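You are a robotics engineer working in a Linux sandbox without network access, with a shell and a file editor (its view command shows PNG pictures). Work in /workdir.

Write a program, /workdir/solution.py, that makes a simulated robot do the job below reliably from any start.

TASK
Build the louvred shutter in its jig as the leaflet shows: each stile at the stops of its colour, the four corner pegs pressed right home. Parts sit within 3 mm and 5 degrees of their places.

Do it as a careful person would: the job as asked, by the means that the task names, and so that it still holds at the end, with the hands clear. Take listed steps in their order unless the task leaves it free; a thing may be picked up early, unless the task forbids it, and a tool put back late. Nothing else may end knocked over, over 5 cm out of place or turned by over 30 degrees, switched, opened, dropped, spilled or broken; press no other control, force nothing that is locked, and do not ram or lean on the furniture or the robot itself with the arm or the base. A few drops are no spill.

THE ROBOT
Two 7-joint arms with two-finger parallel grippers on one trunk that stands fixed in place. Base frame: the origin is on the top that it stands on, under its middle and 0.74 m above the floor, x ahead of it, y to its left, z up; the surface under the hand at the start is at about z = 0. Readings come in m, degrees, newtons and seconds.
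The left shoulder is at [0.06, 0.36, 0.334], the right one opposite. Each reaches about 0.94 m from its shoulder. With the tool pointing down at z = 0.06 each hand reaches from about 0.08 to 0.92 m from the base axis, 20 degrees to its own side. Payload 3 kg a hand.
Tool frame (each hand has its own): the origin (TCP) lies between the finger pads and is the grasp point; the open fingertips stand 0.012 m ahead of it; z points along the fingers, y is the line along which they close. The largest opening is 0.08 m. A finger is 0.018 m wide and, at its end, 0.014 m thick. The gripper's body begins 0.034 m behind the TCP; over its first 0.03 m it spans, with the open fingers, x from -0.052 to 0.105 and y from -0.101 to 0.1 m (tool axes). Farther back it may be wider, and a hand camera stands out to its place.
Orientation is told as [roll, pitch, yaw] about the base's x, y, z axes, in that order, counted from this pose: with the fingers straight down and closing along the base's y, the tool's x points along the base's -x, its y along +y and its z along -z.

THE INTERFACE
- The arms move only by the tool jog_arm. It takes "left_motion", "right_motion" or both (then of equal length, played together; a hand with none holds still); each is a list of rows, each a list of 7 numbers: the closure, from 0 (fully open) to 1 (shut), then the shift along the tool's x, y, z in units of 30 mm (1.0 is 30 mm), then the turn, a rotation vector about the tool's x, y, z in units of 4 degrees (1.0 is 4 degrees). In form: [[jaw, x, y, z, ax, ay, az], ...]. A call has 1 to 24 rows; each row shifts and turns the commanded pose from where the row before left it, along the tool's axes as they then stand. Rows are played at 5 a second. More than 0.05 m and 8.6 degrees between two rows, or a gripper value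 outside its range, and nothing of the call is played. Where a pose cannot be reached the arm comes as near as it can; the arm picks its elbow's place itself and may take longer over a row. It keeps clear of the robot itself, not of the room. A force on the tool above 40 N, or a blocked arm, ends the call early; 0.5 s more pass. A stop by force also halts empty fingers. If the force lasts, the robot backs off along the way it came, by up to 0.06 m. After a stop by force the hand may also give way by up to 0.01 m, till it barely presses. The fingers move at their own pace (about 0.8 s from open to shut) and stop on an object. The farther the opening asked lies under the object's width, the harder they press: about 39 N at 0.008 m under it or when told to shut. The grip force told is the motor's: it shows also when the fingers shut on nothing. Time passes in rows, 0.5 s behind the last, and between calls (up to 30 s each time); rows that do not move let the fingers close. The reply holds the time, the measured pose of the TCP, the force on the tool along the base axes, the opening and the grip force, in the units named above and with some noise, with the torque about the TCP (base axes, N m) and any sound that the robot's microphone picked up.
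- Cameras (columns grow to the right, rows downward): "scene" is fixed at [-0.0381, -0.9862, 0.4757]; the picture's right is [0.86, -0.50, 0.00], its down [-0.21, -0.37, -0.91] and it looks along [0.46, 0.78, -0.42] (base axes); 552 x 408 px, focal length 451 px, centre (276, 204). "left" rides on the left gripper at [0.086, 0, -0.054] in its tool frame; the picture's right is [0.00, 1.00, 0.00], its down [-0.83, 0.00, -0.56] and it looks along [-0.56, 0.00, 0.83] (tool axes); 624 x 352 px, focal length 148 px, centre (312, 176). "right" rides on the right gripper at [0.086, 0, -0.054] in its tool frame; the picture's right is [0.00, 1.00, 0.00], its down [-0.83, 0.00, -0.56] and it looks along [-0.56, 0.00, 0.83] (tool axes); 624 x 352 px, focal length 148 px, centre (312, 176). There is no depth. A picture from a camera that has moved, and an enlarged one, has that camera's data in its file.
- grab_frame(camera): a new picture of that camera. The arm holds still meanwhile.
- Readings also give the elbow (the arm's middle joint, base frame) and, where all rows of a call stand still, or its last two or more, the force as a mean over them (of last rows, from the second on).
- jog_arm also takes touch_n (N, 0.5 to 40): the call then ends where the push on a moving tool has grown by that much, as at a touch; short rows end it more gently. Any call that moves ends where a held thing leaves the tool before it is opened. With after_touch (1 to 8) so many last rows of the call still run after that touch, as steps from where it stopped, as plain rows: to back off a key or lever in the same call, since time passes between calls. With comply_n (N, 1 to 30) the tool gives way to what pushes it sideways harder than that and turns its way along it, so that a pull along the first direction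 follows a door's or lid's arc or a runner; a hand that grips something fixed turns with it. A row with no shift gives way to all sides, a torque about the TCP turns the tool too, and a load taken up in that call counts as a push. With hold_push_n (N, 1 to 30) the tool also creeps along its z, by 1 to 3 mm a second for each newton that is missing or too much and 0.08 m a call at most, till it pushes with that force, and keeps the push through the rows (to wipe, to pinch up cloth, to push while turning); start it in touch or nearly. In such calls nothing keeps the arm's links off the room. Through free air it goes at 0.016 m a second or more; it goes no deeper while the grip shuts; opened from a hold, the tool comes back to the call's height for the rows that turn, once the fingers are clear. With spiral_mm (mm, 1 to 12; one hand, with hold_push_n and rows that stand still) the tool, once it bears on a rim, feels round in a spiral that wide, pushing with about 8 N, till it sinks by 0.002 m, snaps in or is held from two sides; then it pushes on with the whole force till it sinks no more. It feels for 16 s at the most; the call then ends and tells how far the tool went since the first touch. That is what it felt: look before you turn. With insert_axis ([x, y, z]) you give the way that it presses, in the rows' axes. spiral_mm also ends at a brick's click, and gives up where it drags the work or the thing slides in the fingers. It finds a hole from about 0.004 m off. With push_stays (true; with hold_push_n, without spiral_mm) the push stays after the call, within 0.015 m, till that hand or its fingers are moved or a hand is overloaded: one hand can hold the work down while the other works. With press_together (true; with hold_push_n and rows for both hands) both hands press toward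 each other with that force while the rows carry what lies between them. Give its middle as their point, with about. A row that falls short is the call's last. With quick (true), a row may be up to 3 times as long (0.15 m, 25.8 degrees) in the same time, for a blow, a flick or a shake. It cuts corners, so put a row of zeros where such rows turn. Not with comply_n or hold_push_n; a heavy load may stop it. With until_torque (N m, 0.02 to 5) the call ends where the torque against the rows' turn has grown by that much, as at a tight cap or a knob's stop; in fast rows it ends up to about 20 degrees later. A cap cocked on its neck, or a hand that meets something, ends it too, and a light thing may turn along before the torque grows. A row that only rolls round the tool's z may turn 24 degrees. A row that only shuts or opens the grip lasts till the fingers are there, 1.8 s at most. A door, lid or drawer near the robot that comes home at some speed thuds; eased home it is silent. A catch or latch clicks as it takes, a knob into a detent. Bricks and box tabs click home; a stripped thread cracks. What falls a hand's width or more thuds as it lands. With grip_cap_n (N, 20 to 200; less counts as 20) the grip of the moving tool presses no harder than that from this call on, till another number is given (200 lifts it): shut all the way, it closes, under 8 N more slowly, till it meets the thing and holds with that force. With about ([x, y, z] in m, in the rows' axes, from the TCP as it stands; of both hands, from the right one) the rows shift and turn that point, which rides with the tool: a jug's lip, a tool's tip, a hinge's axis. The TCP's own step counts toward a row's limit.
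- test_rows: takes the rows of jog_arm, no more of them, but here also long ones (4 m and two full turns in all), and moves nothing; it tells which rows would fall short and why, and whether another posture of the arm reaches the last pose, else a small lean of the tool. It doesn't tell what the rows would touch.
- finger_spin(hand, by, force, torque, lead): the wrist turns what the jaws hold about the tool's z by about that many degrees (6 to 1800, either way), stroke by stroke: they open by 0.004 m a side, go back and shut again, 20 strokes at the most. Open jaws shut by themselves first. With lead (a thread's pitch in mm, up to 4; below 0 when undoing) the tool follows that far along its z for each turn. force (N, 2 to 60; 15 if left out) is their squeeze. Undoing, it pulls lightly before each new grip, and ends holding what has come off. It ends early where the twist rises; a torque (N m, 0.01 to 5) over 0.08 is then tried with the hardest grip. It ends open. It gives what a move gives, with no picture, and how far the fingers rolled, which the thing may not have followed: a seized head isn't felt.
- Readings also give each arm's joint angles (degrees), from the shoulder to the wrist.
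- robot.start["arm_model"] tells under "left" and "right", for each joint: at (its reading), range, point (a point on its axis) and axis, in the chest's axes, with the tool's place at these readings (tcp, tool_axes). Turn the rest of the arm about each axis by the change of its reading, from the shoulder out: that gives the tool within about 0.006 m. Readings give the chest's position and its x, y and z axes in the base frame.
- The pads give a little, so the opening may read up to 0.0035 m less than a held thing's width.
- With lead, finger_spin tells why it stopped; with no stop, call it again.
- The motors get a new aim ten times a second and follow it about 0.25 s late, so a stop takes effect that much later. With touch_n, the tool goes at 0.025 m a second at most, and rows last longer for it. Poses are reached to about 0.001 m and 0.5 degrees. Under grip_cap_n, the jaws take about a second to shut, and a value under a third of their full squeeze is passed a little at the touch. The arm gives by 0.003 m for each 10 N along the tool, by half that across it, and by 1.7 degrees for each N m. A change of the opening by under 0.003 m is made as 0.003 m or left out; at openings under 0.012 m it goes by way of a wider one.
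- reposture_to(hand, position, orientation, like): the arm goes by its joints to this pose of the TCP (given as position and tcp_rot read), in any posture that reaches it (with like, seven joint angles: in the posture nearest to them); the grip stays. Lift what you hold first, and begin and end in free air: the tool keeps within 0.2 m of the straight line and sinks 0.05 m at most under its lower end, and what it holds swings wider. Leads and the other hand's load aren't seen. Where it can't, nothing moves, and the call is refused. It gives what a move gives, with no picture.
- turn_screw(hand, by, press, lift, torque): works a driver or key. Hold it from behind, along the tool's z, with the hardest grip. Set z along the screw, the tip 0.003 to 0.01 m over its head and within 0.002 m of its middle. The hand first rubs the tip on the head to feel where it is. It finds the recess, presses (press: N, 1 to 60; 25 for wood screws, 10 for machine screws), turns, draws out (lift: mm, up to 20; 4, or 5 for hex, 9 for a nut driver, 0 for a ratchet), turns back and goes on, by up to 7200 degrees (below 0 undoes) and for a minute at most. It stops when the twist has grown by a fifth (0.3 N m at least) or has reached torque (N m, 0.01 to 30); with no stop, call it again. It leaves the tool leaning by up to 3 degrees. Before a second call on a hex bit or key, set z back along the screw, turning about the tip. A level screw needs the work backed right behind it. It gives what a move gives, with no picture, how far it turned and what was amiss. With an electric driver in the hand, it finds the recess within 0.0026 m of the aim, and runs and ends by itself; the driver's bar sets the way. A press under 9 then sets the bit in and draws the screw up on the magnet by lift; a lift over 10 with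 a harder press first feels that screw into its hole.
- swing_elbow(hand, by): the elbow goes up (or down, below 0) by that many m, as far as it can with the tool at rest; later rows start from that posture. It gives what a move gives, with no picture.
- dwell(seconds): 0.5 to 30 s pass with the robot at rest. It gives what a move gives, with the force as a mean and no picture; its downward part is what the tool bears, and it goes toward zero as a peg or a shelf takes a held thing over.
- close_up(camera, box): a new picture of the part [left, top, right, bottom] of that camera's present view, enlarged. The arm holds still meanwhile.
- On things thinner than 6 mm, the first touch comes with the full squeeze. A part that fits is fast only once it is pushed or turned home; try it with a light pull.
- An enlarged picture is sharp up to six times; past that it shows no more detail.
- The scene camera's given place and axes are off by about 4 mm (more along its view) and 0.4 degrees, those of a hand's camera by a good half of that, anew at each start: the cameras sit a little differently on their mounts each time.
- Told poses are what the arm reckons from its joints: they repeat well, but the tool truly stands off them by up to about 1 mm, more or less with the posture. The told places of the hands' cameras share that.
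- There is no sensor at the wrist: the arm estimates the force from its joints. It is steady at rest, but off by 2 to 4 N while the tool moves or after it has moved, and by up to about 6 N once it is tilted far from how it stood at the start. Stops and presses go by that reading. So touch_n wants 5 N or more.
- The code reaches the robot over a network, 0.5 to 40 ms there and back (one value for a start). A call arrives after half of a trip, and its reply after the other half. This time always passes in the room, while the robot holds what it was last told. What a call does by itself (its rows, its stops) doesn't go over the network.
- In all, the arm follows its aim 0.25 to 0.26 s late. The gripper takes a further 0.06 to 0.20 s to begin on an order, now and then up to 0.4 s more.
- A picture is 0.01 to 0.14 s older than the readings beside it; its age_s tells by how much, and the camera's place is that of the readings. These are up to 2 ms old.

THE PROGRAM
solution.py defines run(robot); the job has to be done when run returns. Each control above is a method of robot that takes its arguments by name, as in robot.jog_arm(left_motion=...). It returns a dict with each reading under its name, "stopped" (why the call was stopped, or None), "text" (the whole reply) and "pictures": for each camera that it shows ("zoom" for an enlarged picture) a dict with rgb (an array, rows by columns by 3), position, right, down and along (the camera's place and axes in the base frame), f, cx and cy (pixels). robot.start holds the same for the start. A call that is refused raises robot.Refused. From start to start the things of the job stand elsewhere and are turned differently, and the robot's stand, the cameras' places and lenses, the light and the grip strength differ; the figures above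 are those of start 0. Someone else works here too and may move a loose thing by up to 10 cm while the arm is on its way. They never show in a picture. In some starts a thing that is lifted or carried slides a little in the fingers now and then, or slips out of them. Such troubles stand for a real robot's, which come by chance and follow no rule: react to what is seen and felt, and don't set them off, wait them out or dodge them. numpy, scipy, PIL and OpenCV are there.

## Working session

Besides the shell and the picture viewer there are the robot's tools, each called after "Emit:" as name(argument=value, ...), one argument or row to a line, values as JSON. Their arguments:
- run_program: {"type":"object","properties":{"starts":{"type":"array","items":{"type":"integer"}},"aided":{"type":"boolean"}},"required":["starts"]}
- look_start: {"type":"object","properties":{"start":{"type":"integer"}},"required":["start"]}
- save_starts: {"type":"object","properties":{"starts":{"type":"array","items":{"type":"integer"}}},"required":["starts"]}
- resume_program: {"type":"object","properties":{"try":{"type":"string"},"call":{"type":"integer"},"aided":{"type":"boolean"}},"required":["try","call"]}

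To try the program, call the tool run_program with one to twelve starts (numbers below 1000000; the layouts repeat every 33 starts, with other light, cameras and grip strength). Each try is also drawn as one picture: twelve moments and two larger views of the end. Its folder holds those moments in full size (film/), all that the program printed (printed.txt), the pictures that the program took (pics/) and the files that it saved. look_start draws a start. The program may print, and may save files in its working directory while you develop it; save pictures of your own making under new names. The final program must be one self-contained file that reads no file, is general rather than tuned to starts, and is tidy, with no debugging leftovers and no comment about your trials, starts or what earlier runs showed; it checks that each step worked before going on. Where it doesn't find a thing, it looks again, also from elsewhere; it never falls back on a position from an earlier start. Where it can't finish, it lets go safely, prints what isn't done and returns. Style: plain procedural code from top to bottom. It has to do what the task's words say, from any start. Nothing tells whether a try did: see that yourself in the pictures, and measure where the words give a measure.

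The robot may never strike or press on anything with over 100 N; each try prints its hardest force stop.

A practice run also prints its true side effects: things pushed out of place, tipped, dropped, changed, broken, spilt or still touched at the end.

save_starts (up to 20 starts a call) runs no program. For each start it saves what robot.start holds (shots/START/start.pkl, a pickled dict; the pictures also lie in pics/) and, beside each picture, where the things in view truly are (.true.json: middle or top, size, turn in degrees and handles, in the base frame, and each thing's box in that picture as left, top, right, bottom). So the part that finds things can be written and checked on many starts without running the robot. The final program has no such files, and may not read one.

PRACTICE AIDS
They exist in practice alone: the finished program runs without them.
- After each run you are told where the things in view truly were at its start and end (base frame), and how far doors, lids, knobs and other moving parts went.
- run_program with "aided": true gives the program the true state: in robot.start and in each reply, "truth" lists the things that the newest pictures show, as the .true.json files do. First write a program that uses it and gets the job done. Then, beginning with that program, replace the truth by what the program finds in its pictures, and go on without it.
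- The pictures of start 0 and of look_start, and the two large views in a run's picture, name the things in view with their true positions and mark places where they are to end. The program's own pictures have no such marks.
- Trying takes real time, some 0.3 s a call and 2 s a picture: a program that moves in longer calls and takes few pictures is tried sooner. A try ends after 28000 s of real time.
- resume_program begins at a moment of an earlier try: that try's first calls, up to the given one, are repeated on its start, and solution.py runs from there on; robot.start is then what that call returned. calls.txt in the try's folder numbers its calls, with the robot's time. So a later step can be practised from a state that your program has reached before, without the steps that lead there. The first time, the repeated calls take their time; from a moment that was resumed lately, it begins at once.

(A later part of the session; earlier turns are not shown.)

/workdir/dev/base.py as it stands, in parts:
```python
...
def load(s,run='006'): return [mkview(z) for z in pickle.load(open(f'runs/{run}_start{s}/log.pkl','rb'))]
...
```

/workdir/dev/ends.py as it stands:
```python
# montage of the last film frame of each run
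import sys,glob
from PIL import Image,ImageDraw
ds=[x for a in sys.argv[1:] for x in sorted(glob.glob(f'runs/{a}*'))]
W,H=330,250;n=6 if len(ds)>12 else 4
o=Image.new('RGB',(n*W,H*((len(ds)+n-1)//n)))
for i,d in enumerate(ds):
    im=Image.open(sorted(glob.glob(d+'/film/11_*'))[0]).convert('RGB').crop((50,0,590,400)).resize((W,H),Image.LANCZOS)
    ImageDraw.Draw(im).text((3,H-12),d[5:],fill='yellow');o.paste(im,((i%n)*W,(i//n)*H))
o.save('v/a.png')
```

View /workdir/v/a.png

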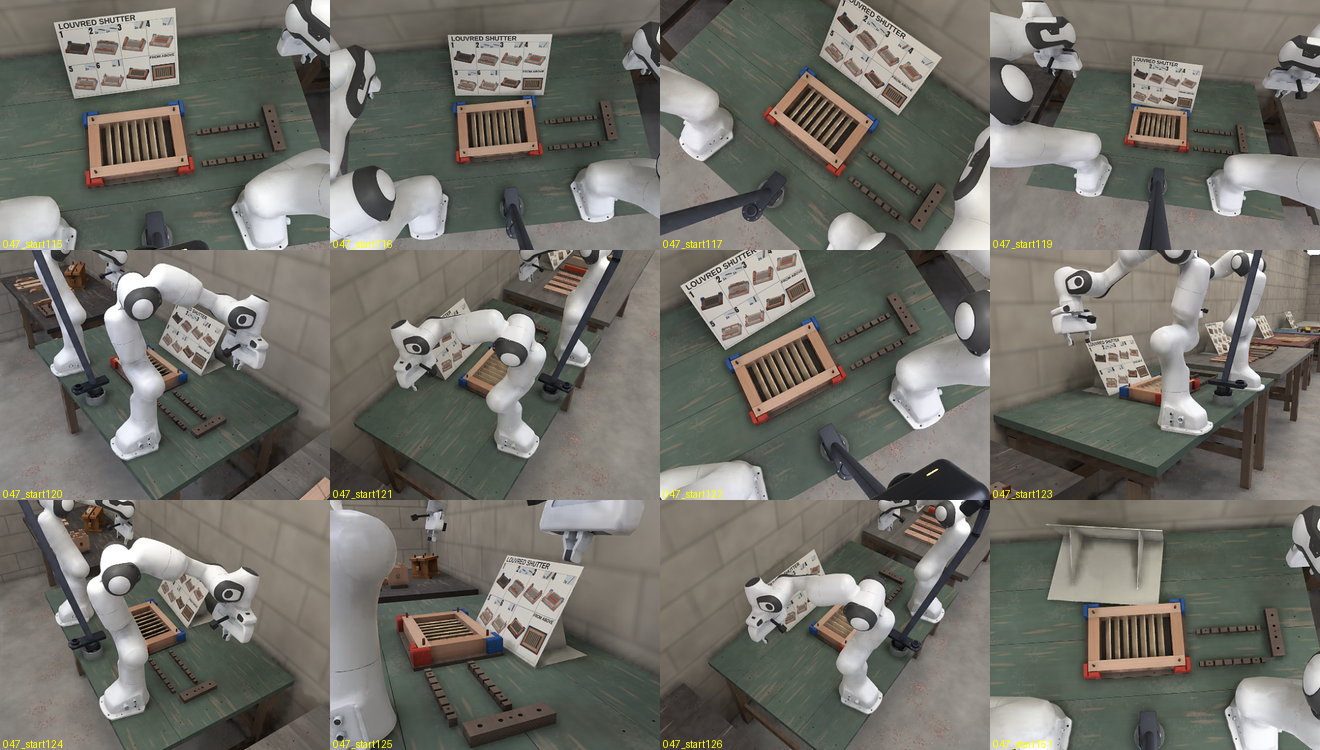

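Emit:
run_program(
  starts=[127,128,129,130,131,132,133,134,135,136,137,184],
)

```text
start 127: the program ran to its end; ended at 1145 s after 671 calls; force stops 0; side effects: none; picture: runs/050_start127/film.png
truly, at the start (base frame, m): front shutter stile middle [0.399, 0.34, 0.018], turned -2.0 degrees; cover strip middle [0.319, 0.409, 0.005], turned -3.0 degrees; shutter rail middle [0.443, -0.315, 0.023], turned 174.0 degrees; back shutter stile middle [0.327, 0.268, 0.018], turned 4.0 degrees; cover strip middle [0.372, 0.553, 0.005], turned 29.0 degrees; shutter rail middle [0.66, -0.317, 0.023], turned -22.0 degrees; louvre slat middle [0.29, -0.213, 0.023], turned -90.0 degrees; louvre slat middle [0.29, -0.247, 0.023], turned -90.0 degrees; louvre slat middle [0.29, -0.281, 0.023], turned -90.0 degrees; louvre slat middle [0.29, -0.315, 0.023], turned -90.0 degrees; louvre slat middle [0.29, -0.349, 0.023], turned -90.0 degrees; louvre slat middle [0.29, -0.383, 0.023], turned -90.0 degrees; louvre slat middle [0.29, -0.417, 0.023], turned -90.0 degrees; corner peg middle [0.267, -0.485, 0.034], turned -90.0 degrees; corner peg middle [0.309, -0.485, 0.034], turned -90.0 degrees; corner peg middle [0.351, -0.485, 0.034], turned -90.0 degrees
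truly, at the end (base frame, m): front shutter stile middle [0.238, 0.03, 0.03], turned -90.0 degrees; cover strip middle [0.432, 0.03, 0.052], turned -90.0 degrees; shutter rail middle [0.335, 0.18, 0.035], turned -90.0 degrees; back shutter stile middle [0.432, 0.03, 0.03], turned -90.0 degrees; cover strip middle [0.238, 0.031, 0.052], turned -90.0 degrees; shutter rail middle [0.335, -0.12, 0.035], turned -90.0 degrees; louvre slat middle [0.334, 0.132, 0.032], turned -90.0 degrees; louvre slat middle [0.336, 0.1, 0.032], turned -90.0 degrees; louvre slat middle [0.335, 0.068, 0.032], turned -90.0 degrees; louvre slat middle [0.335, 0.036, 0.032], turned -90.0 degrees; louvre slat middle [0.335, 0.004, 0.032], turned -90.0 degrees; louvre slat middle [0.336, -0.028, 0.032], turned -90.0 degrees; louvre slat middle [0.335, -0.06, 0.032], turned -90.0 degrees; corner peg middle [0.238, -0.12, 0.045], turned 0.0 degrees; corner peg middle [0.432, 0.18, 0.045], turned 1.0 degrees; corner peg middle [0.432, -0.12, 0.045], turned -30.0 degrees
The shutter is built.

start 128: the program ran to its end; ended at 1025 s after 618 calls; force stops 1, the hardest at 40 N; side effects: none; picture: runs/050_start128/film.png
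truly, at the start (base frame, m): front shutter stile middle [0.347, 0.328, 0.018], turned 0.0 degrees; cover strip middle [0.405, 0.574, 0.005], turned -177.0 degrees; shutter rail middle [0.439, -0.338, 0.023], turned -3.0 degrees; back shutter stile middle [0.298, 0.251, 0.018], turned -176.0 degrees; cover strip middle [0.292, 0.455, 0.005], turned -21.0 degrees; shutter rail middle [0.551, -0.352, 0.023], turned -173.0 degrees; louvre slat middle [0.29, -0.213, 0.023], turned -90.0 degrees; louvre slat middle [0.29, -0.247, 0.023], turned -90.0 degrees; louvre slat middle [0.29, -0.281, 0.023], turned -90.0 degrees; louvre slat middle [0.29, -0.315, 0.023], turned -90.0 degrees; louvre slat middle [0.29, -0.349, 0.023], turned -90.0 degrees; louvre slat middle [0.29, -0.383, 0.023], turned -90.0 degrees; louvre slat middle [0.29, -0.417, 0.023], turned -90.0 degrees; corner peg middle [0.309, -0.485, 0.034], turned -90.0 degrees; shutter leaflet middle [0.634, -0.001, 0.133], turned -95.0 degrees
truly, at the end (base frame, m): front shutter stile middle [0.238, 0.03, 0.03], turned -90.0 degrees; cover strip middle [0.239, 0.03, 0.052], turned 90.0 degrees; shutter rail middle [0.335, 0.18, 0.035], turned 90.0 degrees; back shutter stile middle [0.432, 0.03, 0.03], turned -90.0 degrees; cover strip middle [0.432, 0.03, 0.052], turned -90.0 degrees; shutter rail middle [0.335, -0.12, 0.035], turned 90.0 degrees; louvre slat middle [0.335, 0.132, 0.032], turned -90.0 degrees; louvre slat middle [0.336, 0.1, 0.032], turned -90.0 degrees; louvre slat middle [0.335, 0.068, 0.032], turned -90.0 degrees; louvre slat middle [0.335, 0.036, 0.032], turned -90.0 degrees; louvre slat middle [0.335, 0.004, 0.032], turned -90.0 degrees; louvre slat middle [0.335, -0.028, 0.032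], turned -90.0 degrees; louvre slat middle [0.335, -0.06, 0.032], turned -90.0 degrees; corner peg middle [0.238, -0.12, 0.044], turned 2.0 degrees; corner peg middle [0.432, 0.18, 0.045], turned -3.0 degrees; corner peg middle [0.433, -0.119, 0.045], turned -31.0 degrees
The shutter is built.

start 129: the program ran to its end; ended at 986 s after 583 calls; force stops 1, the hardest at 42 N; side effects: none; picture: runs/050_start129/film.png
truly, at the start (base frame, m): front shutter stile middle [0.323, 0.347, 0.018], turned -1.0 degrees; cover strip middle [0.333, 0.413, 0.005], turned 3.0 degrees; shutter rail middle [0.44, -0.296, 0.023], turned 14.0 degrees; back shutter stile middle [0.363, 0.271, 0.018], turned 6.0 degrees; cover strip middle [0.319, 0.533, 0.005], turned 159.0 degrees; shutter rail middle [0.545, -0.344, 0.023], turned -169.0 degrees; louvre slat middle [0.29, -0.213, 0.023], turned -90.0 degrees; louvre slat middle [0.29, -0.247, 0.023], turned -90.0 degrees; louvre slat middle [0.29, -0.281, 0.023], turned -90.0 degrees; louvre slat middle [0.29, -0.315, 0.023], turned -90.0 degrees; louvre slat middle [0.29, -0.349, 0.023], turned -90.0 degrees; louvre slat middle [0.29, -0.383, 0.023], turned -90.0 degrees; louvre slat middle [0.29, -0.417, 0.023], turned -90.0 degrees; corner peg middle [0.267, -0.485, 0.034], turned -90.0 degrees; corner peg middle [0.309, -0.485, 0.034], turned -90.0 degrees; corner peg middle [0.351, -0.485, 0.034], turned -90.0 degrees
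truly, at the end (base frame, m): front shutter stile middle [0.238, 0.03, 0.03], turned -90.0 degrees; cover strip middle [0.432, 0.03, 0.052], turned -90.0 degrees; shutter rail middle [0.335, 0.18, 0.035], turned 90.0 degrees; back shutter stile middle [0.432, 0.03, 0.03], turned -90.0 degrees; cover strip middle [0.238, 0.03, 0.052], turned 90.0 degrees; shutter rail middle [0.335, -0.12, 0.035], turned 90.0 degrees; louvre slat middle [0.335, 0.132, 0.032], turned -90.0 degrees; louvre slat middle [0.335, 0.1, 0.032], turned -90.0 degrees; louvre slat middle [0.335, 0.068, 0.032], turned -90.0 degrees; louvre slat middle [0.335, 0.036, 0.032], turned -90.0 degrees; louvre slat middle [0.335, 0.004, 0.032], turned -90.0 degrees; louvre slat middle [0.335, -0.028, 0.032], turned -90.0 degrees; louvre slat middle [0.335, -0.06, 0.032], turned -90.0 degrees; corner peg middle [0.238, -0.12, 0.045], turned 0.0 degrees; corner peg middle [0.237, 0.18, 0.045], turned 0.0 degrees; corner peg middle [0.433, 0.181, 0.045], turned 28.0 degrees
The shutter is built.

start 130: the program ran to its end; ended at 1043 s after 611 calls; force stops 0; side effects: none; picture: runs/050_start130/film.png
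truly, at the start (base frame, m): front shutter stile middle [0.408, 0.339, 0.018], turned 0.0 degrees; cover strip middle [0.371, 0.413, 0.005], turned -1.0 degrees; shutter rail middle [0.421, -0.319, 0.023], turned 4.0 degrees; back shutter stile middle [0.403, 0.275, 0.018], turned 3.0 degrees; cover strip middle [0.381, 0.515, 0.005], turned 7.0 degrees; shutter rail middle [0.646, -0.442, 0.023], turned 24.0 degrees; louvre slat middle [0.29, -0.213, 0.023], turned -90.0 degrees; louvre slat middle [0.29, -0.247, 0.023], turned -90.0 degrees; louvre slat middle [0.29, -0.281, 0.023], turned -90.0 degrees; louvre slat middle [0.29, -0.315, 0.023], turned -90.0 degrees; louvre slat middle [0.29, -0.349, 0.023], turned -90.0 degrees; louvre slat middle [0.29, -0.383, 0.023], turned -90.0 degrees; louvre slat middle [0.29, -0.417, 0.023], turned -90.0 degrees; corner peg middle [0.267, -0.485, 0.034], turned -90.0 degrees; corner peg middle [0.309, -0.485, 0.034], turned -90.0 degrees; corner peg middle [0.351, -0.485, 0.034], turned -90.0 degrees
truly, at the end (base frame, m): front shutter stile middle [0.238, 0.03, 0.03], turned -90.0 degrees; cover strip middle [0.432, 0.03, 0.052], turned -90.0 degrees; shutter rail middle [0.335, 0.18, 0.035], turned 90.0 degrees; back shutter stile middle [0.432, 0.03, 0.03], turned -90.0 degrees; cover strip middle [0.238, 0.03, 0.052], turned -90.0 degrees; shutter rail middle [0.335, -0.12, 0.035], turned 90.0 degrees; louvre slat middle [0.335, 0.132, 0.032], turned -90.0 degrees; louvre slat middle [0.335, 0.1, 0.032], turned -90.0 degrees; louvre slat middle [0.335, 0.068, 0.032], turned -90.0 degrees; louvre slat middle [0.335, 0.036, 0.032], turned -90.0 degrees; louvre slat middle [0.335, 0.004, 0.032], turned -90.0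 degrees; louvre slat middle [0.335, -0.028, 0.032], turned -90.0 degrees; louvre slat middle [0.335, -0.06, 0.032], turned -90.0 degrees; corner peg middle [0.238, -0.119, 0.045], turned -1.0 degrees; corner peg middle [0.432, 0.18, 0.045], turned 1.0 degrees; corner peg middle [0.432, -0.119, 0.045], turned -29.0 degrees
The shutter is built.

start 131: the program ran to its end; ended at 1089 s after 664 calls; force stops 0; side effects: none; picture: runs/050_start131/film.png
truly, at the start (base frame, m): front shutter stile middle [0.387, 0.341, 0.018], turned -4.0 degrees; cover strip middle [0.357, 0.41, 0.005], turned 0.0 degrees; shutter rail middle [0.643, -0.318, 0.023], turned 25.0 degrees; back shutter stile middle [0.319, 0.25, 0.018], turned -1.0 degrees; cover strip middle [0.537, 0.525, 0.005], turned 159.0 degrees; shutter rail middle [0.476, -0.27, 0.023], turned 164.0 degrees; louvre slat middle [0.29, -0.213, 0.023], turned -90.0 degrees; louvre slat middle [0.29, -0.247, 0.023], turned -90.0 degrees; louvre slat middle [0.29, -0.281, 0.023], turned -90.0 degrees; louvre slat middle [0.29, -0.315, 0.023], turned -90.0 degrees; louvre slat middle [0.29, -0.349, 0.023], turned -90.0 degrees; louvre slat middle [0.29, -0.383, 0.023], turned -90.0 degrees; louvre slat middle [0.29, -0.417, 0.023], turned -90.0 degrees; corner peg middle [0.267, -0.485, 0.034], turned -90.0 degrees; corner peg middle [0.309, -0.485, 0.034], turned -90.0 degrees; corner peg middle [0.351, -0.485, 0.034], turned -90.0 degrees
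truly, at the end (base frame, m): front shutter stile middle [0.238, 0.03, 0.03], turned -90.0 degrees; cover strip middle [0.432, 0.03, 0.052], turned -90.0 degrees; shutter rail middle [0.335, -0.12, 0.035], turned -90.0 degrees; back shutter stile middle [0.432, 0.03, 0.03], turned -90.0 degrees; cover strip middle [0.239, 0.03, 0.052], turned 90.0 degrees; shutter rail middle [0.335, 0.18, 0.035], turned -90.0 degrees; louvre slat middle [0.335, 0.132, 0.032], turned -90.0 degrees; louvre slat middle [0.336, 0.1, 0.032], turned -90.0 degrees; louvre slat middle [0.335, 0.068, 0.032], turned -90.0 degrees; louvre slat middle [0.335, 0.036, 0.032], turned -90.0 degrees; louvre slat middle [0.336, 0.004, 0.032], turned -90.0 degrees; louvre slat middle [0.335, -0.028, 0.032], turned -90.0 degrees; louvre slat middle [0.335, -0.06, 0.032], turned -90.0 degrees; corner peg middle [0.239, -0.12, 0.045], turned -1.0 degrees; corner peg middle [0.432, 0.18, 0.045], turned -2.0 degrees; corner peg middle [0.432, -0.12, 0.045], turned -26.0 degrees
The shutter is built.

start 132: the program ran to its end; ended at 1031 s after 608 calls; force stops 0; side effects: none; picture: runs/050_start132/film.png
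truly, at the start (base frame, m): front shutter stile middle [0.34, 0.339, 0.018], turned 2.0 degrees; cover strip middle [0.372, 0.414, 0.005], turned -3.0 degrees; shutter rail middle [0.575, -0.397, 0.023], turned 51.0 degrees; back shutter stile middle [0.318, 0.262, 0.018], turned 0.0 degrees; cover strip middle [0.403, 0.502, 0.005], turned 5.0 degrees; shutter rail middle [0.251, -0.56, 0.023], turned 94.0 degrees; louvre slat middle [0.29, -0.213, 0.023], turned -90.0 degrees; louvre slat middle [0.29, -0.247, 0.023], turned -90.0 degrees; louvre slat middle [0.29, -0.281, 0.023], turned -90.0 degrees; louvre slat middle [0.29, -0.315, 0.023], turned -90.0 degrees; louvre slat middle [0.29, -0.349, 0.023], turned -90.0 degrees; louvre slat middle [0.29, -0.383, 0.023], turned -90.0 degrees; louvre slat middle [0.29, -0.417, 0.023], turned -90.0 degrees; corner peg middle [0.267, -0.485, 0.034], turned -90.0 degrees; corner peg middle [0.309, -0.485, 0.034], turned -90.0 degrees; corner peg middle [0.351, -0.485, 0.034], turned -90.0 degrees
truly, at the end (base frame, m): front shutter stile middle [0.238, 0.03, 0.03], turned -90.0 degrees; cover strip middle [0.432, 0.03, 0.052], turned -90.0 degrees; shutter rail middle [0.335, 0.18, 0.035], turned -90.0 degrees; back shutter stile middle [0.432, 0.03, 0.03], turned -90.0 degrees; cover strip middle [0.238, 0.03, 0.052], turned -90.0 degrees; shutter rail middle [0.335, -0.12, 0.035], turned 90.0 degrees; louvre slat middle [0.334, 0.132, 0.032], turned -90.0 degrees; louvre slat middle [0.336, 0.1, 0.032], turned -90.0 degrees; louvre slat middle [0.335, 0.068, 0.032], turned -90.0 degrees; louvre slat middle [0.336, 0.036, 0.032], turned -90.0 degrees; louvre slat middle [0.335, 0.004, 0.032], turned -90.0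 degrees; louvre slat middle [0.334, -0.028, 0.032], turned -90.0 degrees; louvre slat middle [0.335, -0.06, 0.032], turned -90.0 degrees; corner peg middle [0.238, -0.12, 0.044], turned 0.0 degrees; corner peg middle [0.432, 0.18, 0.045], turned -3.0 degrees; corner peg middle [0.433, -0.12, 0.045], turned -29.0 degrees
The shutter is built.

start 133: the program ran to its end; ended at 1101 s after 645 calls; force stops 0; side effects: none; picture: runs/050_start133/film.png
truly, at the start (base frame, m): front shutter stile middle [0.351, 0.343, 0.018], turned -3.0 degrees; cover strip middle [0.38, 0.405, 0.005], turned 0.0 degrees; shutter rail middle [0.432, -0.294, 0.023], turned 0.0 degrees; back shutter stile middle [0.456, 0.266, 0.018], turned -3.0 degrees; cover strip middle [0.451, 0.532, 0.005], turned -17.0 degrees; shutter rail middle [0.6, -0.383, 0.023], turned -103.0 degrees; louvre slat middle [0.29, -0.213, 0.023], turned -90.0 degrees; louvre slat middle [0.29, -0.247, 0.023], turned -90.0 degrees; louvre slat middle [0.29, -0.281, 0.023], turned -90.0 degrees; louvre slat middle [0.29, -0.315, 0.023], turned -90.0 degrees; louvre slat middle [0.29, -0.349, 0.023], turned -90.0 degrees; louvre slat middle [0.29, -0.383, 0.023], turned -90.0 degrees; louvre slat middle [0.29, -0.417, 0.023], turned -90.0 degrees; corner peg middle [0.267, -0.485, 0.034], turned -90.0 degrees; corner peg middle [0.309, -0.485, 0.034], turned -90.0 degrees; corner peg middle [0.351, -0.485, 0.034], turned -90.0 degrees
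truly, at the end (base frame, m): front shutter stile middle [0.238, 0.03, 0.03], turned -90.0 degrees; cover strip middle [0.432, 0.03, 0.052], turned -90.0 degrees; shutter rail middle [0.335, 0.18, 0.035], turned 90.0 degrees; back shutter stile middle [0.432, 0.03, 0.03], turned -90.0 degrees; cover strip middle [0.239, 0.03, 0.052], turned -90.0 degrees; shutter rail middle [0.335, -0.12, 0.035], turned -90.0 degrees; louvre slat middle [0.335, 0.132, 0.032], turned -90.0 degrees; louvre slat middle [0.334, 0.1, 0.032], turned -90.0 degrees; louvre slat middle [0.336, 0.068, 0.032], turned -90.0 degrees; louvre slat middle [0.335, 0.036, 0.032], turned -90.0 degrees; louvre slat middle [0.335, 0.004, 0.032], turned -90.0 degrees; louvre slat middle [0.336, -0.028, 0.032], turned -90.0 degrees; louvre slat middle [0.335, -0.06, 0.032], turned -90.0 degrees; corner peg middle [0.238, -0.119, 0.045], turned 0.0 degrees; corner peg middle [0.238, 0.18, 0.045], turned 3.0 degrees; corner peg middle [0.432, 0.18, 0.045], turned 0.0 degrees
The shutter is built.

start 134: the program ran to its end; ended at 1051 s after 635 calls; force stops 0; side effects: none; picture: runs/050_start134/film.png
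truly, at the start (base frame, m): front shutter stile middle [0.387, 0.352, 0.018], turned -3.0 degrees; cover strip middle [0.368, 0.427, 0.005], turned 1.0 degrees; shutter rail middle [0.449, -0.308, 0.023], turned -7.0 degrees; back shutter stile middle [0.333, 0.281, 0.018], turned 3.0 degrees; cover strip middle [0.482, 0.565, 0.005], turned -171.0 degrees; shutter rail middle [0.571, -0.347, 0.023], turned -18.0 degrees; louvre slat middle [0.29, -0.213, 0.023], turned -90.0 degrees; louvre slat middle [0.29, -0.247, 0.023], turned -90.0 degrees; louvre slat middle [0.29, -0.281, 0.023], turned -90.0 degrees; louvre slat middle [0.29, -0.315, 0.023], turned -90.0 degrees; louvre slat middle [0.29, -0.349, 0.023], turned -90.0 degrees; louvre slat middle [0.29, -0.383, 0.023], turned -90.0 degrees; louvre slat middle [0.29, -0.417, 0.023], turned -90.0 degrees; corner peg middle [0.267, -0.485, 0.034], turned -90.0 degrees; corner peg middle [0.309, -0.485, 0.034], turned -90.0 degrees; corner peg middle [0.351, -0.485, 0.034], turned -90.0 degrees
truly, at the end (base frame, m): front shutter stile middle [0.238, 0.03, 0.03], turned -90.0 degrees; cover strip middle [0.432, 0.03, 0.052], turned -90.0 degrees; shutter rail middle [0.335, 0.18, 0.035], turned 90.0 degrees; back shutter stile middle [0.432, 0.03, 0.03], turned -90.0 degrees; cover strip middle [0.238, 0.03, 0.052], turned 90.0 degrees; shutter rail middle [0.335, -0.12, 0.035], turned -90.0 degrees; louvre slat middle [0.335, 0.132, 0.032], turned -90.0 degrees; louvre slat middle [0.336, 0.1, 0.032], turned -90.0 degrees; louvre slat middle [0.334, 0.068, 0.032], turned -90.0 degrees; louvre slat middle [0.335, 0.036, 0.032], turned -90.0 degrees; louvre slat middle [0.335, 0.004, 0.032], turned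 -90.0 degrees; louvre slat middle [0.335, -0.028, 0.032], turned -90.0 degrees; louvre slat middle [0.335, -0.06, 0.032], turned -90.0 degrees; corner peg middle [0.238, -0.119, 0.045], turned -1.0 degrees; corner peg middle [0.238, 0.18, 0.045], turned -34.0 degrees; corner peg middle [0.432, 0.18, 0.045], turned 10.0 degrees
The shutter is built.

start 135: the program ran to its end; ended at 1020 s after 606 calls; force stops 1, the hardest at 64 N; side effects: none; picture: runs/050_start135/film.png
truly, at the start (base frame, m): front shutter stile middle [0.386, 0.335, 0.018], turned 1.0 degrees; cover strip middle [0.303, 0.393, 0.005], turned 0.0 degrees; shutter rail middle [0.422, -0.335, 0.023], turned 175.0 degrees; back shutter stile middle [0.314, 0.25, 0.018], turned 0.0 degrees; cover strip middle [0.498, 0.49, 0.005], turned 177.0 degrees; shutter rail middle [0.567, -0.333, 0.023], turned 40.0 degrees; louvre slat middle [0.29, -0.213, 0.023], turned -90.0 degrees; louvre slat middle [0.29, -0.247, 0.023], turned -90.0 degrees; louvre slat middle [0.29, -0.281, 0.023], turned -90.0 degrees; louvre slat middle [0.29, -0.315, 0.023], turned -90.0 degrees; louvre slat middle [0.29, -0.349, 0.023], turned -90.0 degrees; louvre slat middle [0.29, -0.383, 0.023], turned -90.0 degrees; louvre slat middle [0.29, -0.417, 0.023], turned -90.0 degrees; corner peg middle [0.267, -0.485, 0.034], turned -90.0 degrees; corner peg middle [0.309, -0.485, 0.034], turned -90.0 degrees; corner peg middle [0.351, -0.485, 0.034], turned -90.0 degrees
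truly, at the end (base frame, m): front shutter stile middle [0.238, 0.03, 0.03], turned -90.0 degrees; cover strip middle [0.432, 0.03, 0.052], turned -90.0 degrees; shutter rail middle [0.335, 0.18, 0.035], turned -90.0 degrees; back shutter stile middle [0.432, 0.03, 0.03], turned -90.0 degrees; cover strip middle [0.238, 0.03, 0.052], turned 90.0 degrees; shutter rail middle [0.335, -0.12, 0.035], turned 90.0 degrees; louvre slat middle [0.334, 0.132, 0.032], turned -90.0 degrees; louvre slat middle [0.335, 0.1, 0.032], turned -90.0 degrees; louvre slat middle [0.335, 0.068, 0.032], turned -90.0 degrees; louvre slat middle [0.334, 0.036, 0.032], turned -90.0 degrees; louvre slat middle [0.335, 0.004, 0.032], turned -90.0 degrees; louvre slat middle [0.335, -0.028, 0.032], turned -90.0 degrees; louvre slat middle [0.335, -0.06, 0.032], turned -90.0 degrees; corner peg middle [0.238, -0.119, 0.045], turned 0.0 degrees; corner peg middle [0.432, 0.18, 0.045], turned 0.0 degrees; corner peg middle [0.433, -0.119, 0.045], turned -29.0 degrees
The shutter is built.

start 136: the program ran to its end; ended at 1005 s after 601 calls; force stops 1, the hardest at 54 N; side effects: none; picture: runs/050_start136/film.png
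truly, at the start (base frame, m): front shutter stile middle [0.314, 0.344, 0.018], turned 2.0 degrees; cover strip middle [0.339, 0.406, 0.005], turned 1.0 degrees; shutter rail middle [0.448, -0.335, 0.023], turned -2.0 degrees; back shutter stile middle [0.276, 0.262, 0.018], turned -2.0 degrees; cover strip middle [0.414, 0.49, 0.005], turned -173.0 degrees; shutter rail middle [0.351, -0.571, 0.023], turned 112.0 degrees; louvre slat middle [0.29, -0.213, 0.023], turned -90.0 degrees; louvre slat middle [0.29, -0.247, 0.023], turned -90.0 degrees; louvre slat middle [0.29, -0.281, 0.023], turned -90.0 degrees; louvre slat middle [0.29, -0.315, 0.023], turned -90.0 degrees; louvre slat middle [0.29, -0.349, 0.023], turned -90.0 degrees; louvre slat middle [0.29, -0.383, 0.023], turned -90.0 degrees; louvre slat middle [0.29, -0.417, 0.023], turned -90.0 degrees; corner peg middle [0.267, -0.485, 0.034], turned -90.0 degrees; corner peg middle [0.309, -0.485, 0.034], turned -90.0 degrees; corner peg middle [0.351, -0.485, 0.034], turned -90.0 degrees
truly, at the end (base frame, m): front shutter stile middle [0.238, 0.03, 0.03], turned -90.0 degrees; cover strip middle [0.432, 0.03, 0.052], turned -90.0 degrees; shutter rail middle [0.335, 0.18, 0.035], turned 90.0 degrees; back shutter stile middle [0.432, 0.03, 0.03], turned -90.0 degrees; cover strip middle [0.238, 0.03, 0.052], turned 90.0 degrees; shutter rail middle [0.335, -0.12, 0.035], turned 90.0 degrees; louvre slat middle [0.334, 0.132, 0.032], turned -90.0 degrees; louvre slat middle [0.335, 0.1, 0.032], turned -90.0 degrees; louvre slat middle [0.335, 0.068, 0.032], turned -90.0 degrees; louvre slat middle [0.335, 0.036, 0.032], turned -90.0 degrees; louvre slat middle [0.335, 0.004, 0.032], turned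 -90.0 degrees; louvre slat middle [0.336, -0.028, 0.032], turned -90.0 degrees; louvre slat middle [0.335, -0.06, 0.032], turned -90.0 degrees; corner peg middle [0.239, -0.119, 0.045], turned -1.0 degrees; corner peg middle [0.432, 0.18, 0.045], turned 0.0 degrees; corner peg middle [0.432, -0.119, 0.045], turned -30.0 degrees
The shutter is built.

start 137: the program ran to its end; ended at 1164 s after 668 calls; force stops 0; side effects: none; picture: runs/050_start137/film.png
truly, at the start (base frame, m): front shutter stile middle [0.37, 0.345, 0.018], turned 0.0 degrees; cover strip middle [0.474, 0.467, 0.005], turned -1.0 degrees; shutter rail middle [0.432, -0.28, 0.023], turned 7.0 degrees; back shutter stile middle [0.346, 0.252, 0.018], turned 3.0 degrees; cover strip middle [0.207, 0.56, 0.005], turned 170.0 degrees; shutter rail middle [0.551, -0.287, 0.023], turned -3.0 degrees; louvre slat middle [0.29, -0.213, 0.023], turned -90.0 degrees; louvre slat middle [0.29, -0.247, 0.023], turned -90.0 degrees; louvre slat middle [0.29, -0.281, 0.023], turned -90.0 degrees; louvre slat middle [0.29, -0.315, 0.023], turned -90.0 degrees; louvre slat middle [0.29, -0.349, 0.023], turned -90.0 degrees; louvre slat middle [0.29, -0.383, 0.023], turned -90.0 degrees; louvre slat middle [0.29, -0.417, 0.023], turned -90.0 degrees; corner peg middle [0.267, -0.485, 0.034], turned -90.0 degrees; corner peg middle [0.309, -0.485, 0.034], turned -90.0 degrees; corner peg middle [0.351, -0.485, 0.034], turned -90.0 degrees
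truly, at the end (base frame, m): front shutter stile middle [0.238, 0.03, 0.03], turned -90.0 degrees; cover strip middle [0.432, 0.03, 0.052], turned -90.0 degrees; shutter rail middle [0.335, 0.18, 0.035], turned 90.0 degrees; back shutter stile middle [0.432, 0.03, 0.03], turned -90.0 degrees; cover strip middle [0.238, 0.03, 0.052], turned 90.0 degrees; shutter rail middle [0.335, -0.12, 0.035], turned -90.0 degrees; louvre slat middle [0.334, 0.132, 0.032], turned -90.0 degrees; louvre slat middle [0.335, 0.1, 0.032], turned -90.0 degrees; louvre slat middle [0.335, 0.068, 0.032], turned -90.0 degrees; louvre slat middle [0.335, 0.036, 0.032], turned -90.0 degrees; louvre slat middle [0.335, 0.004, 0.032], turned -90.0 degrees; louvre slat middle [0.335, -0.028, 0.032], turned -90.0 degrees; louvre slat middle [0.335, -0.06, 0.032], turned -90.0 degrees; corner peg middle [0.238, -0.119, 0.045], turned 0.0 degrees; corner peg middle [0.432, -0.12, 0.045], turned -30.0 degrees
The shutter is built.

start 184: the program ran to its end; ended at 1022 s after 624 calls; force stops 0; side effects: none; picture: runs/050_start184/film.png
truly, at the start (base frame, m): front shutter stile middle [0.378, 0.339, 0.018], turned 1.0 degrees; cover strip middle [0.303, 0.425, 0.005], turned 1.0 degrees; shutter rail middle [0.433, -0.309, 0.023], turned -1.0 degrees; back shutter stile middle [0.282, 0.25, 0.018], turned -2.0 degrees; cover strip middle [0.441, 0.543, 0.005], turned 22.0 degrees; shutter rail middle [0.694, -0.347, 0.023], turned 160.0 degrees; louvre slat middle [0.29, -0.213, 0.023], turned -90.0 degrees; louvre slat middle [0.29, -0.247, 0.023], turned -90.0 degrees; louvre slat middle [0.29, -0.281, 0.023], turned -90.0 degrees; louvre slat middle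 [0.29, -0.315, 0.023], turned -90.0 degrees; louvre slat middle [0.29, -0.349, 0.023], turned -90.0 degrees; louvre slat middle [0.29, -0.383, 0.023], turned -90.0 degrees; louvre slat middle [0.29, -0.417, 0.023], turned -90.0 degrees; corner peg middle [0.267, -0.485, 0.034], turned -90.0 degrees; corner peg middle [0.309, -0.485, 0.034], turned -90.0 degrees; corner peg middle [0.351, -0.485, 0.034], turned -90.0 degrees
truly, at the end (base frame, m): front shutter stile middle [0.238, 0.03, 0.03], turned -90.0 degrees; cover strip middle [0.432, 0.03, 0.052], turned -90.0 degrees; shutter rail middle [0.335, 0.18, 0.035], turned 90.0 degrees; back shutter stile middle [0.432, 0.03, 0.03], turned -90.0 degrees; cover strip middle [0.239, 0.03, 0.052], turned -90.0 degrees; shutter rail middle [0.335, -0.12, 0.035], turned -90.0 degrees; louvre slat middle [0.335, 0.132, 0.032], turned -90.0 degrees; louvre slat middle [0.335, 0.1, 0.032], turned -90.0 degrees; louvre slat middle [0.335, 0.068, 0.032], turned -90.0 degrees; louvre slat middle [0.335, 0.036, 0.032], turned -90.0 degrees; louvre slat middle [0.334, 0.004, 0.032], turned -90.0 degrees; louvre slat middle [0.334, -0.028, 0.032], turned -90.0 degrees; louvre slat middle [0.336, -0.06, 0.032], turned -90.0 degrees; corner peg middle [0.238, -0.12, 0.044], turned 6.0 degrees; corner peg middle [0.432, 0.18, 0.045], turned -4.0 degrees; corner peg middle [0.432, -0.12, 0.045], turned -30.0 degrees
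The shutter is built.
```

```bash
cd /workdir && python3 dev/sum2.py 050 | grep -v "^  \[[0-9]*\]@[0-9]* p \(c@[0-9]* \|40N@[0-9]* \)*OK" | cut -c1-250 | head -80; python3 dev/ends.py 050; diff -r src src_v9 && echo same
```

```text
== runs/050_start127
  [2]@191 DROP@201 pickX@201 f48(444 -316 -0 -0 0 84|0.91) f49(444 -315 -0 -0 0 84|0.88) p OK
  [13]@519 p DROP@529 placeX@529 f112(514 -272 -1 -0 -0 26|1.00) f113(514 -272 -1 -0 -0 61|1.00) p OK
== runs/050_start128
== runs/050_start129
== runs/050_start130
== runs/050_start131
  [3]@245 p DROP@256 placeX@256 f75(626 -292 1 0 0 -78|0.98) f76(626 -292 -0 0 0 -78|0.97) p OK
  [12]@514 pickX@517 p OK
== runs/050_start132
== runs/050_start133
  [0]@102 p DROP@114 placeX@114 f42(456 276 -0 -0 -0 -3|0.90) f43(456 276 -0 -0 -0 -3|0.94) p OK
  [2]@197 DROP@208 pickX@208 f51(423 -293 -1 0 0 -82|0.85) f52(423 -293 -1 0 0 -82|0.88) p OK
== runs/050_start134
  [2]@195 pickX@199 p OK
  [13]@489 p DROP@500 placeX@500 f137(381 -452 -1 -0 0 11|1.00) f138(381 -452 -1 0 0 36|0.97) p OK
== runs/050_start135
== runs/050_start136
  [2]@166 pickX@170 p OK
== runs/050_start137
  [12]@444 p DROP@456 placeX@456 f90(249 536 1 0 -0 163|0.89) f91(249 536 0 0 -0 163|0.79) p OK
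  [13]@498 p DROP@511 placeX@511 f101(458 -390 4 -122 -90 -10|0.98) f102(459 -390 4 -95 -90 -38|0.90) p p c@553 OK
== runs/050_start184
same
```

View /workdir/v/a.png

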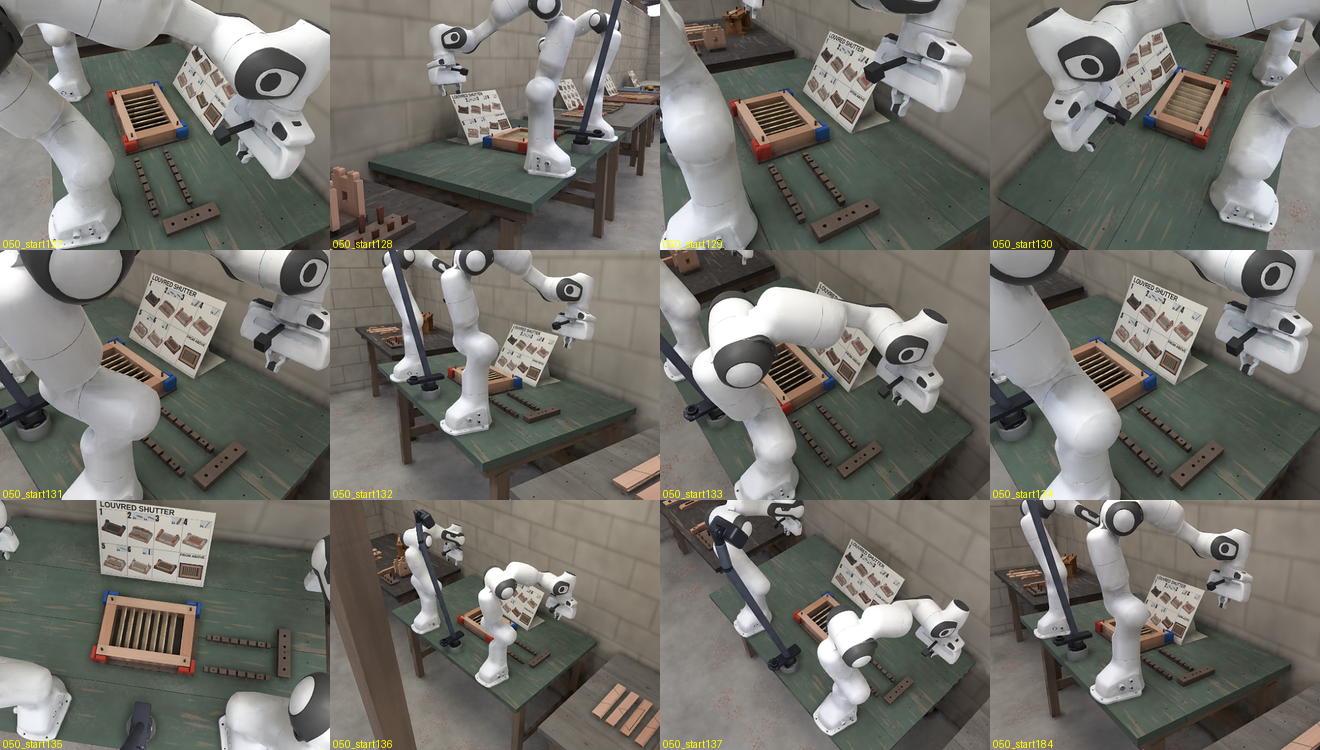

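```bash
cd /workdir && for d in runs/050_*; do echo $d snaps $(grep -c -i "snap" $d/out.txt) tight $(grep -c TIGHT $d/out.txt); done; ls runs/050_start135; grep -n -i "force\b\|above 40\|40 N" runs/050_start135/out.txt | cut -c1-260 | head; grep -n -i "above 40\|40 N" runs/050_start136/out.txt | cut -c1-260 | head; python3 dev/sum2.py 050 | grep "40N\|==" | cut -c1-150
```

```text
runs/050_start127 snaps 4 tight 0
runs/050_start128 snaps 4 tight 0
runs/050_start129 snaps 4 tight 0
runs/050_start130 snaps 4 tight 0
runs/050_start131 snaps 4 tight 0
runs/050_start132 snaps 4 tight 0
runs/050_start133 snaps 4 tight 1
runs/050_start134 snaps 4 tight 0
runs/050_start135 snaps 4 tight 1
runs/050_start136 snaps 4 tight 0
runs/050_start137 snaps 4 tight 0
runs/050_start184 snaps 4 tight 2
calls.txt
film
film.png
log.pkl
out.txt
pics
printed.txt
solution.py
708:575 959s    play r 4 [431.6 -119.2 78.6 -0.1 0.1 32.9] err (0.9 0.9 8.2 0.1 -0.2 -0.1) F [0.3, -0.3, 2.2] o 0.0  stopped in row 4 (right hand): the force on the tool passed its limit at 64 N (the reading 
== runs/050_start127
== runs/050_start128
  [14]@526 p c@545 40N@555 OK
== runs/050_start129
  [13]@467 p 40N@499 OK
== runs/050_start130
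== runs/050_start131
== runs/050_start132
== runs/050_start133
== runs/050_start134
== runs/050_start135
  [15]@546 p 40N@575 OK
== runs/050_start136
  [16]@575 p 40N@599 OK
== runs/050_start137
== runs/050_start184
```

```bash
cd /workdir && sed -n 695,716p runs/050_start135/out.txt | cut -c1-420; grep -h -B1 -A1 TIGHT runs/050_*/out.txt | cut -c1-250; grep -n "^def " src/*.py | grep -i "peg\|press"
```

```text
566 944s   <place True
566 944s   >press_peg  right [97.0 -150.0 15.0 0.0 0.0 0.0]
566 944s    >unwind  right
566 944s    <unwind None [ 28.   7.   4. 148.  -2.  25. -25.]
567 946s    play r 8 [431.3 -119.3 127.4 0.0 0.0 33.0] err (0.4 -0.7 0.5 -0.1 0.0 -0.2) F [0.8, 0.6, 0.3] o 0.0   
568 948s    play r 6 [431.3 -119.3 112.4 0.0 0.0 33.0] err (0.2 -0.8 0.3 -0.2 0.1 -0.1) F [0.7, -1.3, 0.4] o 0.0   
569 949s    settled (-0.3 0.4 0.6 -0.1 0.0 -0.1)
570 953s    play r 20 [431.3 -119.3 82.4 0.0 0.0 33.0] err (0.6 -0.1 10.8 -0.1 0.0 -0.1) F [1.3, 0.0, 2.7] o 0.0 {'touch_n': 8} stopped in row 14 (right hand): TOUCH 
571 954s    play r 4 [431.9 -119.3 90.2 -0.1 0.1 32.9] err (0.2 0.7 2.7 0.1 -0.1 -0.1) F [1.1, -0.1, 8.6] o 0.0   
572 955s    play r 4 [431.9 -119.3 87.2 -0.1 0.1 32.9] err (0.6 1.0 5.2 0.1 -0.2 -0.0) F [1.3, -0.1, 13.9] o 0.0   
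573 957s    play r 4 [432.0 -119.2 84.2 -0.1 0.1 32.9] err (0.7 0.7 6.7 0.1 -0.2 -0.0) F [-2.1, 0.2, 18.5] o 0.0   
574 958s    play r 4 [431.8 -119.1 81.2 -0.1 0.1 32.9] err (0.8 0.7 9.2 0.1 -0.4 -0.1) F [-1.1, -1.0, 23.3] o 0.0   
575 958s    TEXT heard: snap
575 959s    play r 4 [431.6 -119.2 78.6 -0.1 0.1 32.9] err (0.9 0.9 8.2 0.1 -0.2 -0.1) F [0.3, -0.3, 2.2] o 0.0  stopped in row 4 (right hand): the force on the tool passed its limit at 64 N (the reading 
576 962s    play r 10 [431.3 -119.3 127.4 0.0 0.0 33.0] err (-0.5 0.2 -0.4 0.0 -0.2 -0.2) F [1.0, 0.3, 0.2] o 0.0   
576 962s   <press_peg True
576 962s  <install True
576 962s  >install  16
576 962s   >choose_grip peg[267.1 -483.8 4.0 0.0 0.0 0.0] [-97.0 -150.0 15.0 0.0 0.0 0.0]
576 962s   <choose_grip <right,[0.0 0.0 56.5 0.0 22.0 0.0],[0.0 0.0 0.0 0.0 0.0 90.0]>
576 962s   >pick  right peg[267.1 -483.8 4.0 0.0 0.0 0.0] [0.0 0.0 56.5 0.0 22.0 0.0]
576 962s    >unwind  right
103 109s    <unwind None [-10. -18. -11. 137.  -9.  74. -16.]
103 109s    TIGHT l [456.6 266.1 70.0 0.0 0.0 -3.0] [-35.  35.] [-0.9 23.3]
104 113s    play l 17 [456.6 266.1 70.0 0.0 0.0 -3.0] err (0.6 0.5 0.2 -0.1 0.0 0.2) F [0.2, 0.0, -1.1] o 48.1   q[  9  11   4 154  -3  15  12]
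--
426 691s   >place  left cover strip[302.5 393.3 49.5 0.1 0.1 -0.6] [97.0 0.0 47.0 0.0 0.0 -90.0] [0.0 0.0 0.0 0.0 0.0 0.0]
426 691s    TIGHT l [302.3 393.7 65.2 0.0 18.0 -0.6] [50.  0.] [-2.8 47.2]
428 698s    play l 29 [431.5 30.4 114.0 -0.2 17.8 -90.0] err (-0.0 -0.6 -0.3 0.1 0.2 0.2) F [1.2, -0.5, -1.1] o 35.4   q[ 36  19   9 128 -20  49 -30]
--
227 300s    <unwind None [ 65.  40. -15.  90.  36.  78.  35.]
227 300s    TIGHT r [673.2 -403.1 76.9 0.0 22.0 -110.2] [-35. -35.] [ 2.3 21.1]
229 310s    play r 37 [673.2 -403.1 76.9 0.0 22.0 -110.2] err (-0.4 0.6 3.2 -0.3 -0.1 0.0) F [-1.2, -1.1, 0.5] o 52.0   q[ 27  40 -37 111  64  49  58]
--
238 322s   >place  right rail[693.9 -347.4 49.7 0.0 0.0 69.8] [0.0 -150.0 12.0 0.0 0.0 0.0] [0.0 0.0 0.0 0.0 0.0 180.0]
238 322s    TIGHT r [673.3 -403.1 91.5 0.0 22.0 -110.2] [-35. -35.] [ 2.2 37.6]
240 338s    play r 45 [394.9 -119.9 130.5 -0.4 22.0 -0.2] err (0.8 -0.2 1.2 0.2 0.0 -0.3) F [0.9, 0.5, -2.1] o 40.0   q[ 55   8 -23 140  18  53  18]
src/20_models.py:94:def peg_model(eye=(0.1, 0, 0.1)):
src/60_finding.py:156:def check_peg(views, part):
src/70_job.py:147:def feel_round(robot, hand, part, pressed):
src/70_job.py:276:def press_peg(robot, hand, seat):
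```

```bash
cd /workdir && sed -n 270,320p src/70_job.py; python3 - <<'E'
import pickle
L=pickle.load(open('runs/050_start135/log.pkl','rb'))
print(type(L),len(L))
for i in (574,575):
    e=L[i]
    print(str(e)[:1500])
E
```

```text
    if not travel(robot, hand, shift(z=0.08) @ spot @ grip, part):
        settle(robot, hand, AIM[hand], 2)
    if NOW[hand + "_opening"] > 0.002:
        move(robot, hand, shift(z=0.012 - AIM[hand][2, 3]) @ AIM[hand], 0.003, touch_n=8)


def press_peg(robot, hand, seat):
    """Press the peg with the shut fingers, firmly and straight. Tells whether it sank to its full depth."""
    top = apply(JIG[hand] @ seat, (0, 0, 0.06))
    poses = [pointing(top, polar(hand, shift(*top))[1], pitch) @ shift(z=-0.012) for pitch in (0, 6, 12)]
    home = next((pose for pose in poses if reachable(hand, shift(z=0.04) @ pose)), poses[-1])
    if not approach(robot, hand, shift(z=0.04) @ home, 0.0):
        return False
    settle(robot, hand, shift(z=0.025) @ home, 1)
    idle = np.array(NOW[hand + "_force"])
    if move(robot, hand, shift(z=-0.005) @ home, 0.002, touch_n=8):
        for _ in range(16):
            push = NOW[hand + "_force"] - idle
            height = tool_pose(hand)[2, 3] - home[2, 3]
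            if push[2] > (27 if height < 0.0015 else 34) or height < -0.003:
                break
            step = np.r_[0.00007 * push[:2], -np.clip((31 - push[2]) * 0.0003, 0.001, 0.003)]
            if play(robot, hand, [shift(*(step * share)) @ AIM[hand] for share in (0.5, 1, 1, 1)]):
                break
    height = tool_pose(hand)[2, 3] - home[2, 3]
    move(robot, hand, shift(z=0.04) @ home, 0.008)
    return -0.003 < height < 0.0018


def sits(robot, hand, part, seat):
    """Look at the part in the jig and tell whether it is in its seat."""
    kind, nominal = part["kind"], JIG[hand] @ seat
    middle = (0, 0, MODELS[kind]["size"][2] / 2)
    model, spread = ("louvre", (0, 0, 0.005, 0, 3, 0)) if kind == "slat" else (kind, (0.003, 0.003, 0.005, 2, 2, 2))
    JAWS[hand] = WIDE
    for yaw, pitch in ((0, 34), (50, 22), (-30, 22), (90, 34)):
        part["pose"] = nominal
        if look_from(robot, hand, apply(nominal, middle), 0.2, -yaw * SIDE[hand], pitch):
            views = pictures_of(robot, hand, part)
            goal = true_seat(hand, kind, seat, views)
            pose, backing = fit(views, MODELS[model], goal, spread, (0.003, 0.0015, 0.0007), surroundings(part))
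            distance, angle = apart(pose @ shift(*middle), goal @ shift(*middle))
            if backing > 0.5 and distance < 0.0028 and angle < 2.5:
                return True
    return False


def slide(robot, part, seat):
    """Draw a part that no hand can take to a freer place, with the shut fingertips pressed onto it."""
    way, solids = sliding_way(part, seat) or [], surroundings(part) + RACKS
    length, _, height = np.abs(MODELS[part["kind"]]["size"] @ part["lie"][:3, :3])
<class 'dict'> 3Traceback (most recent call last):
  File "<stdin>", line 5, in <module>
KeyError: 574
```

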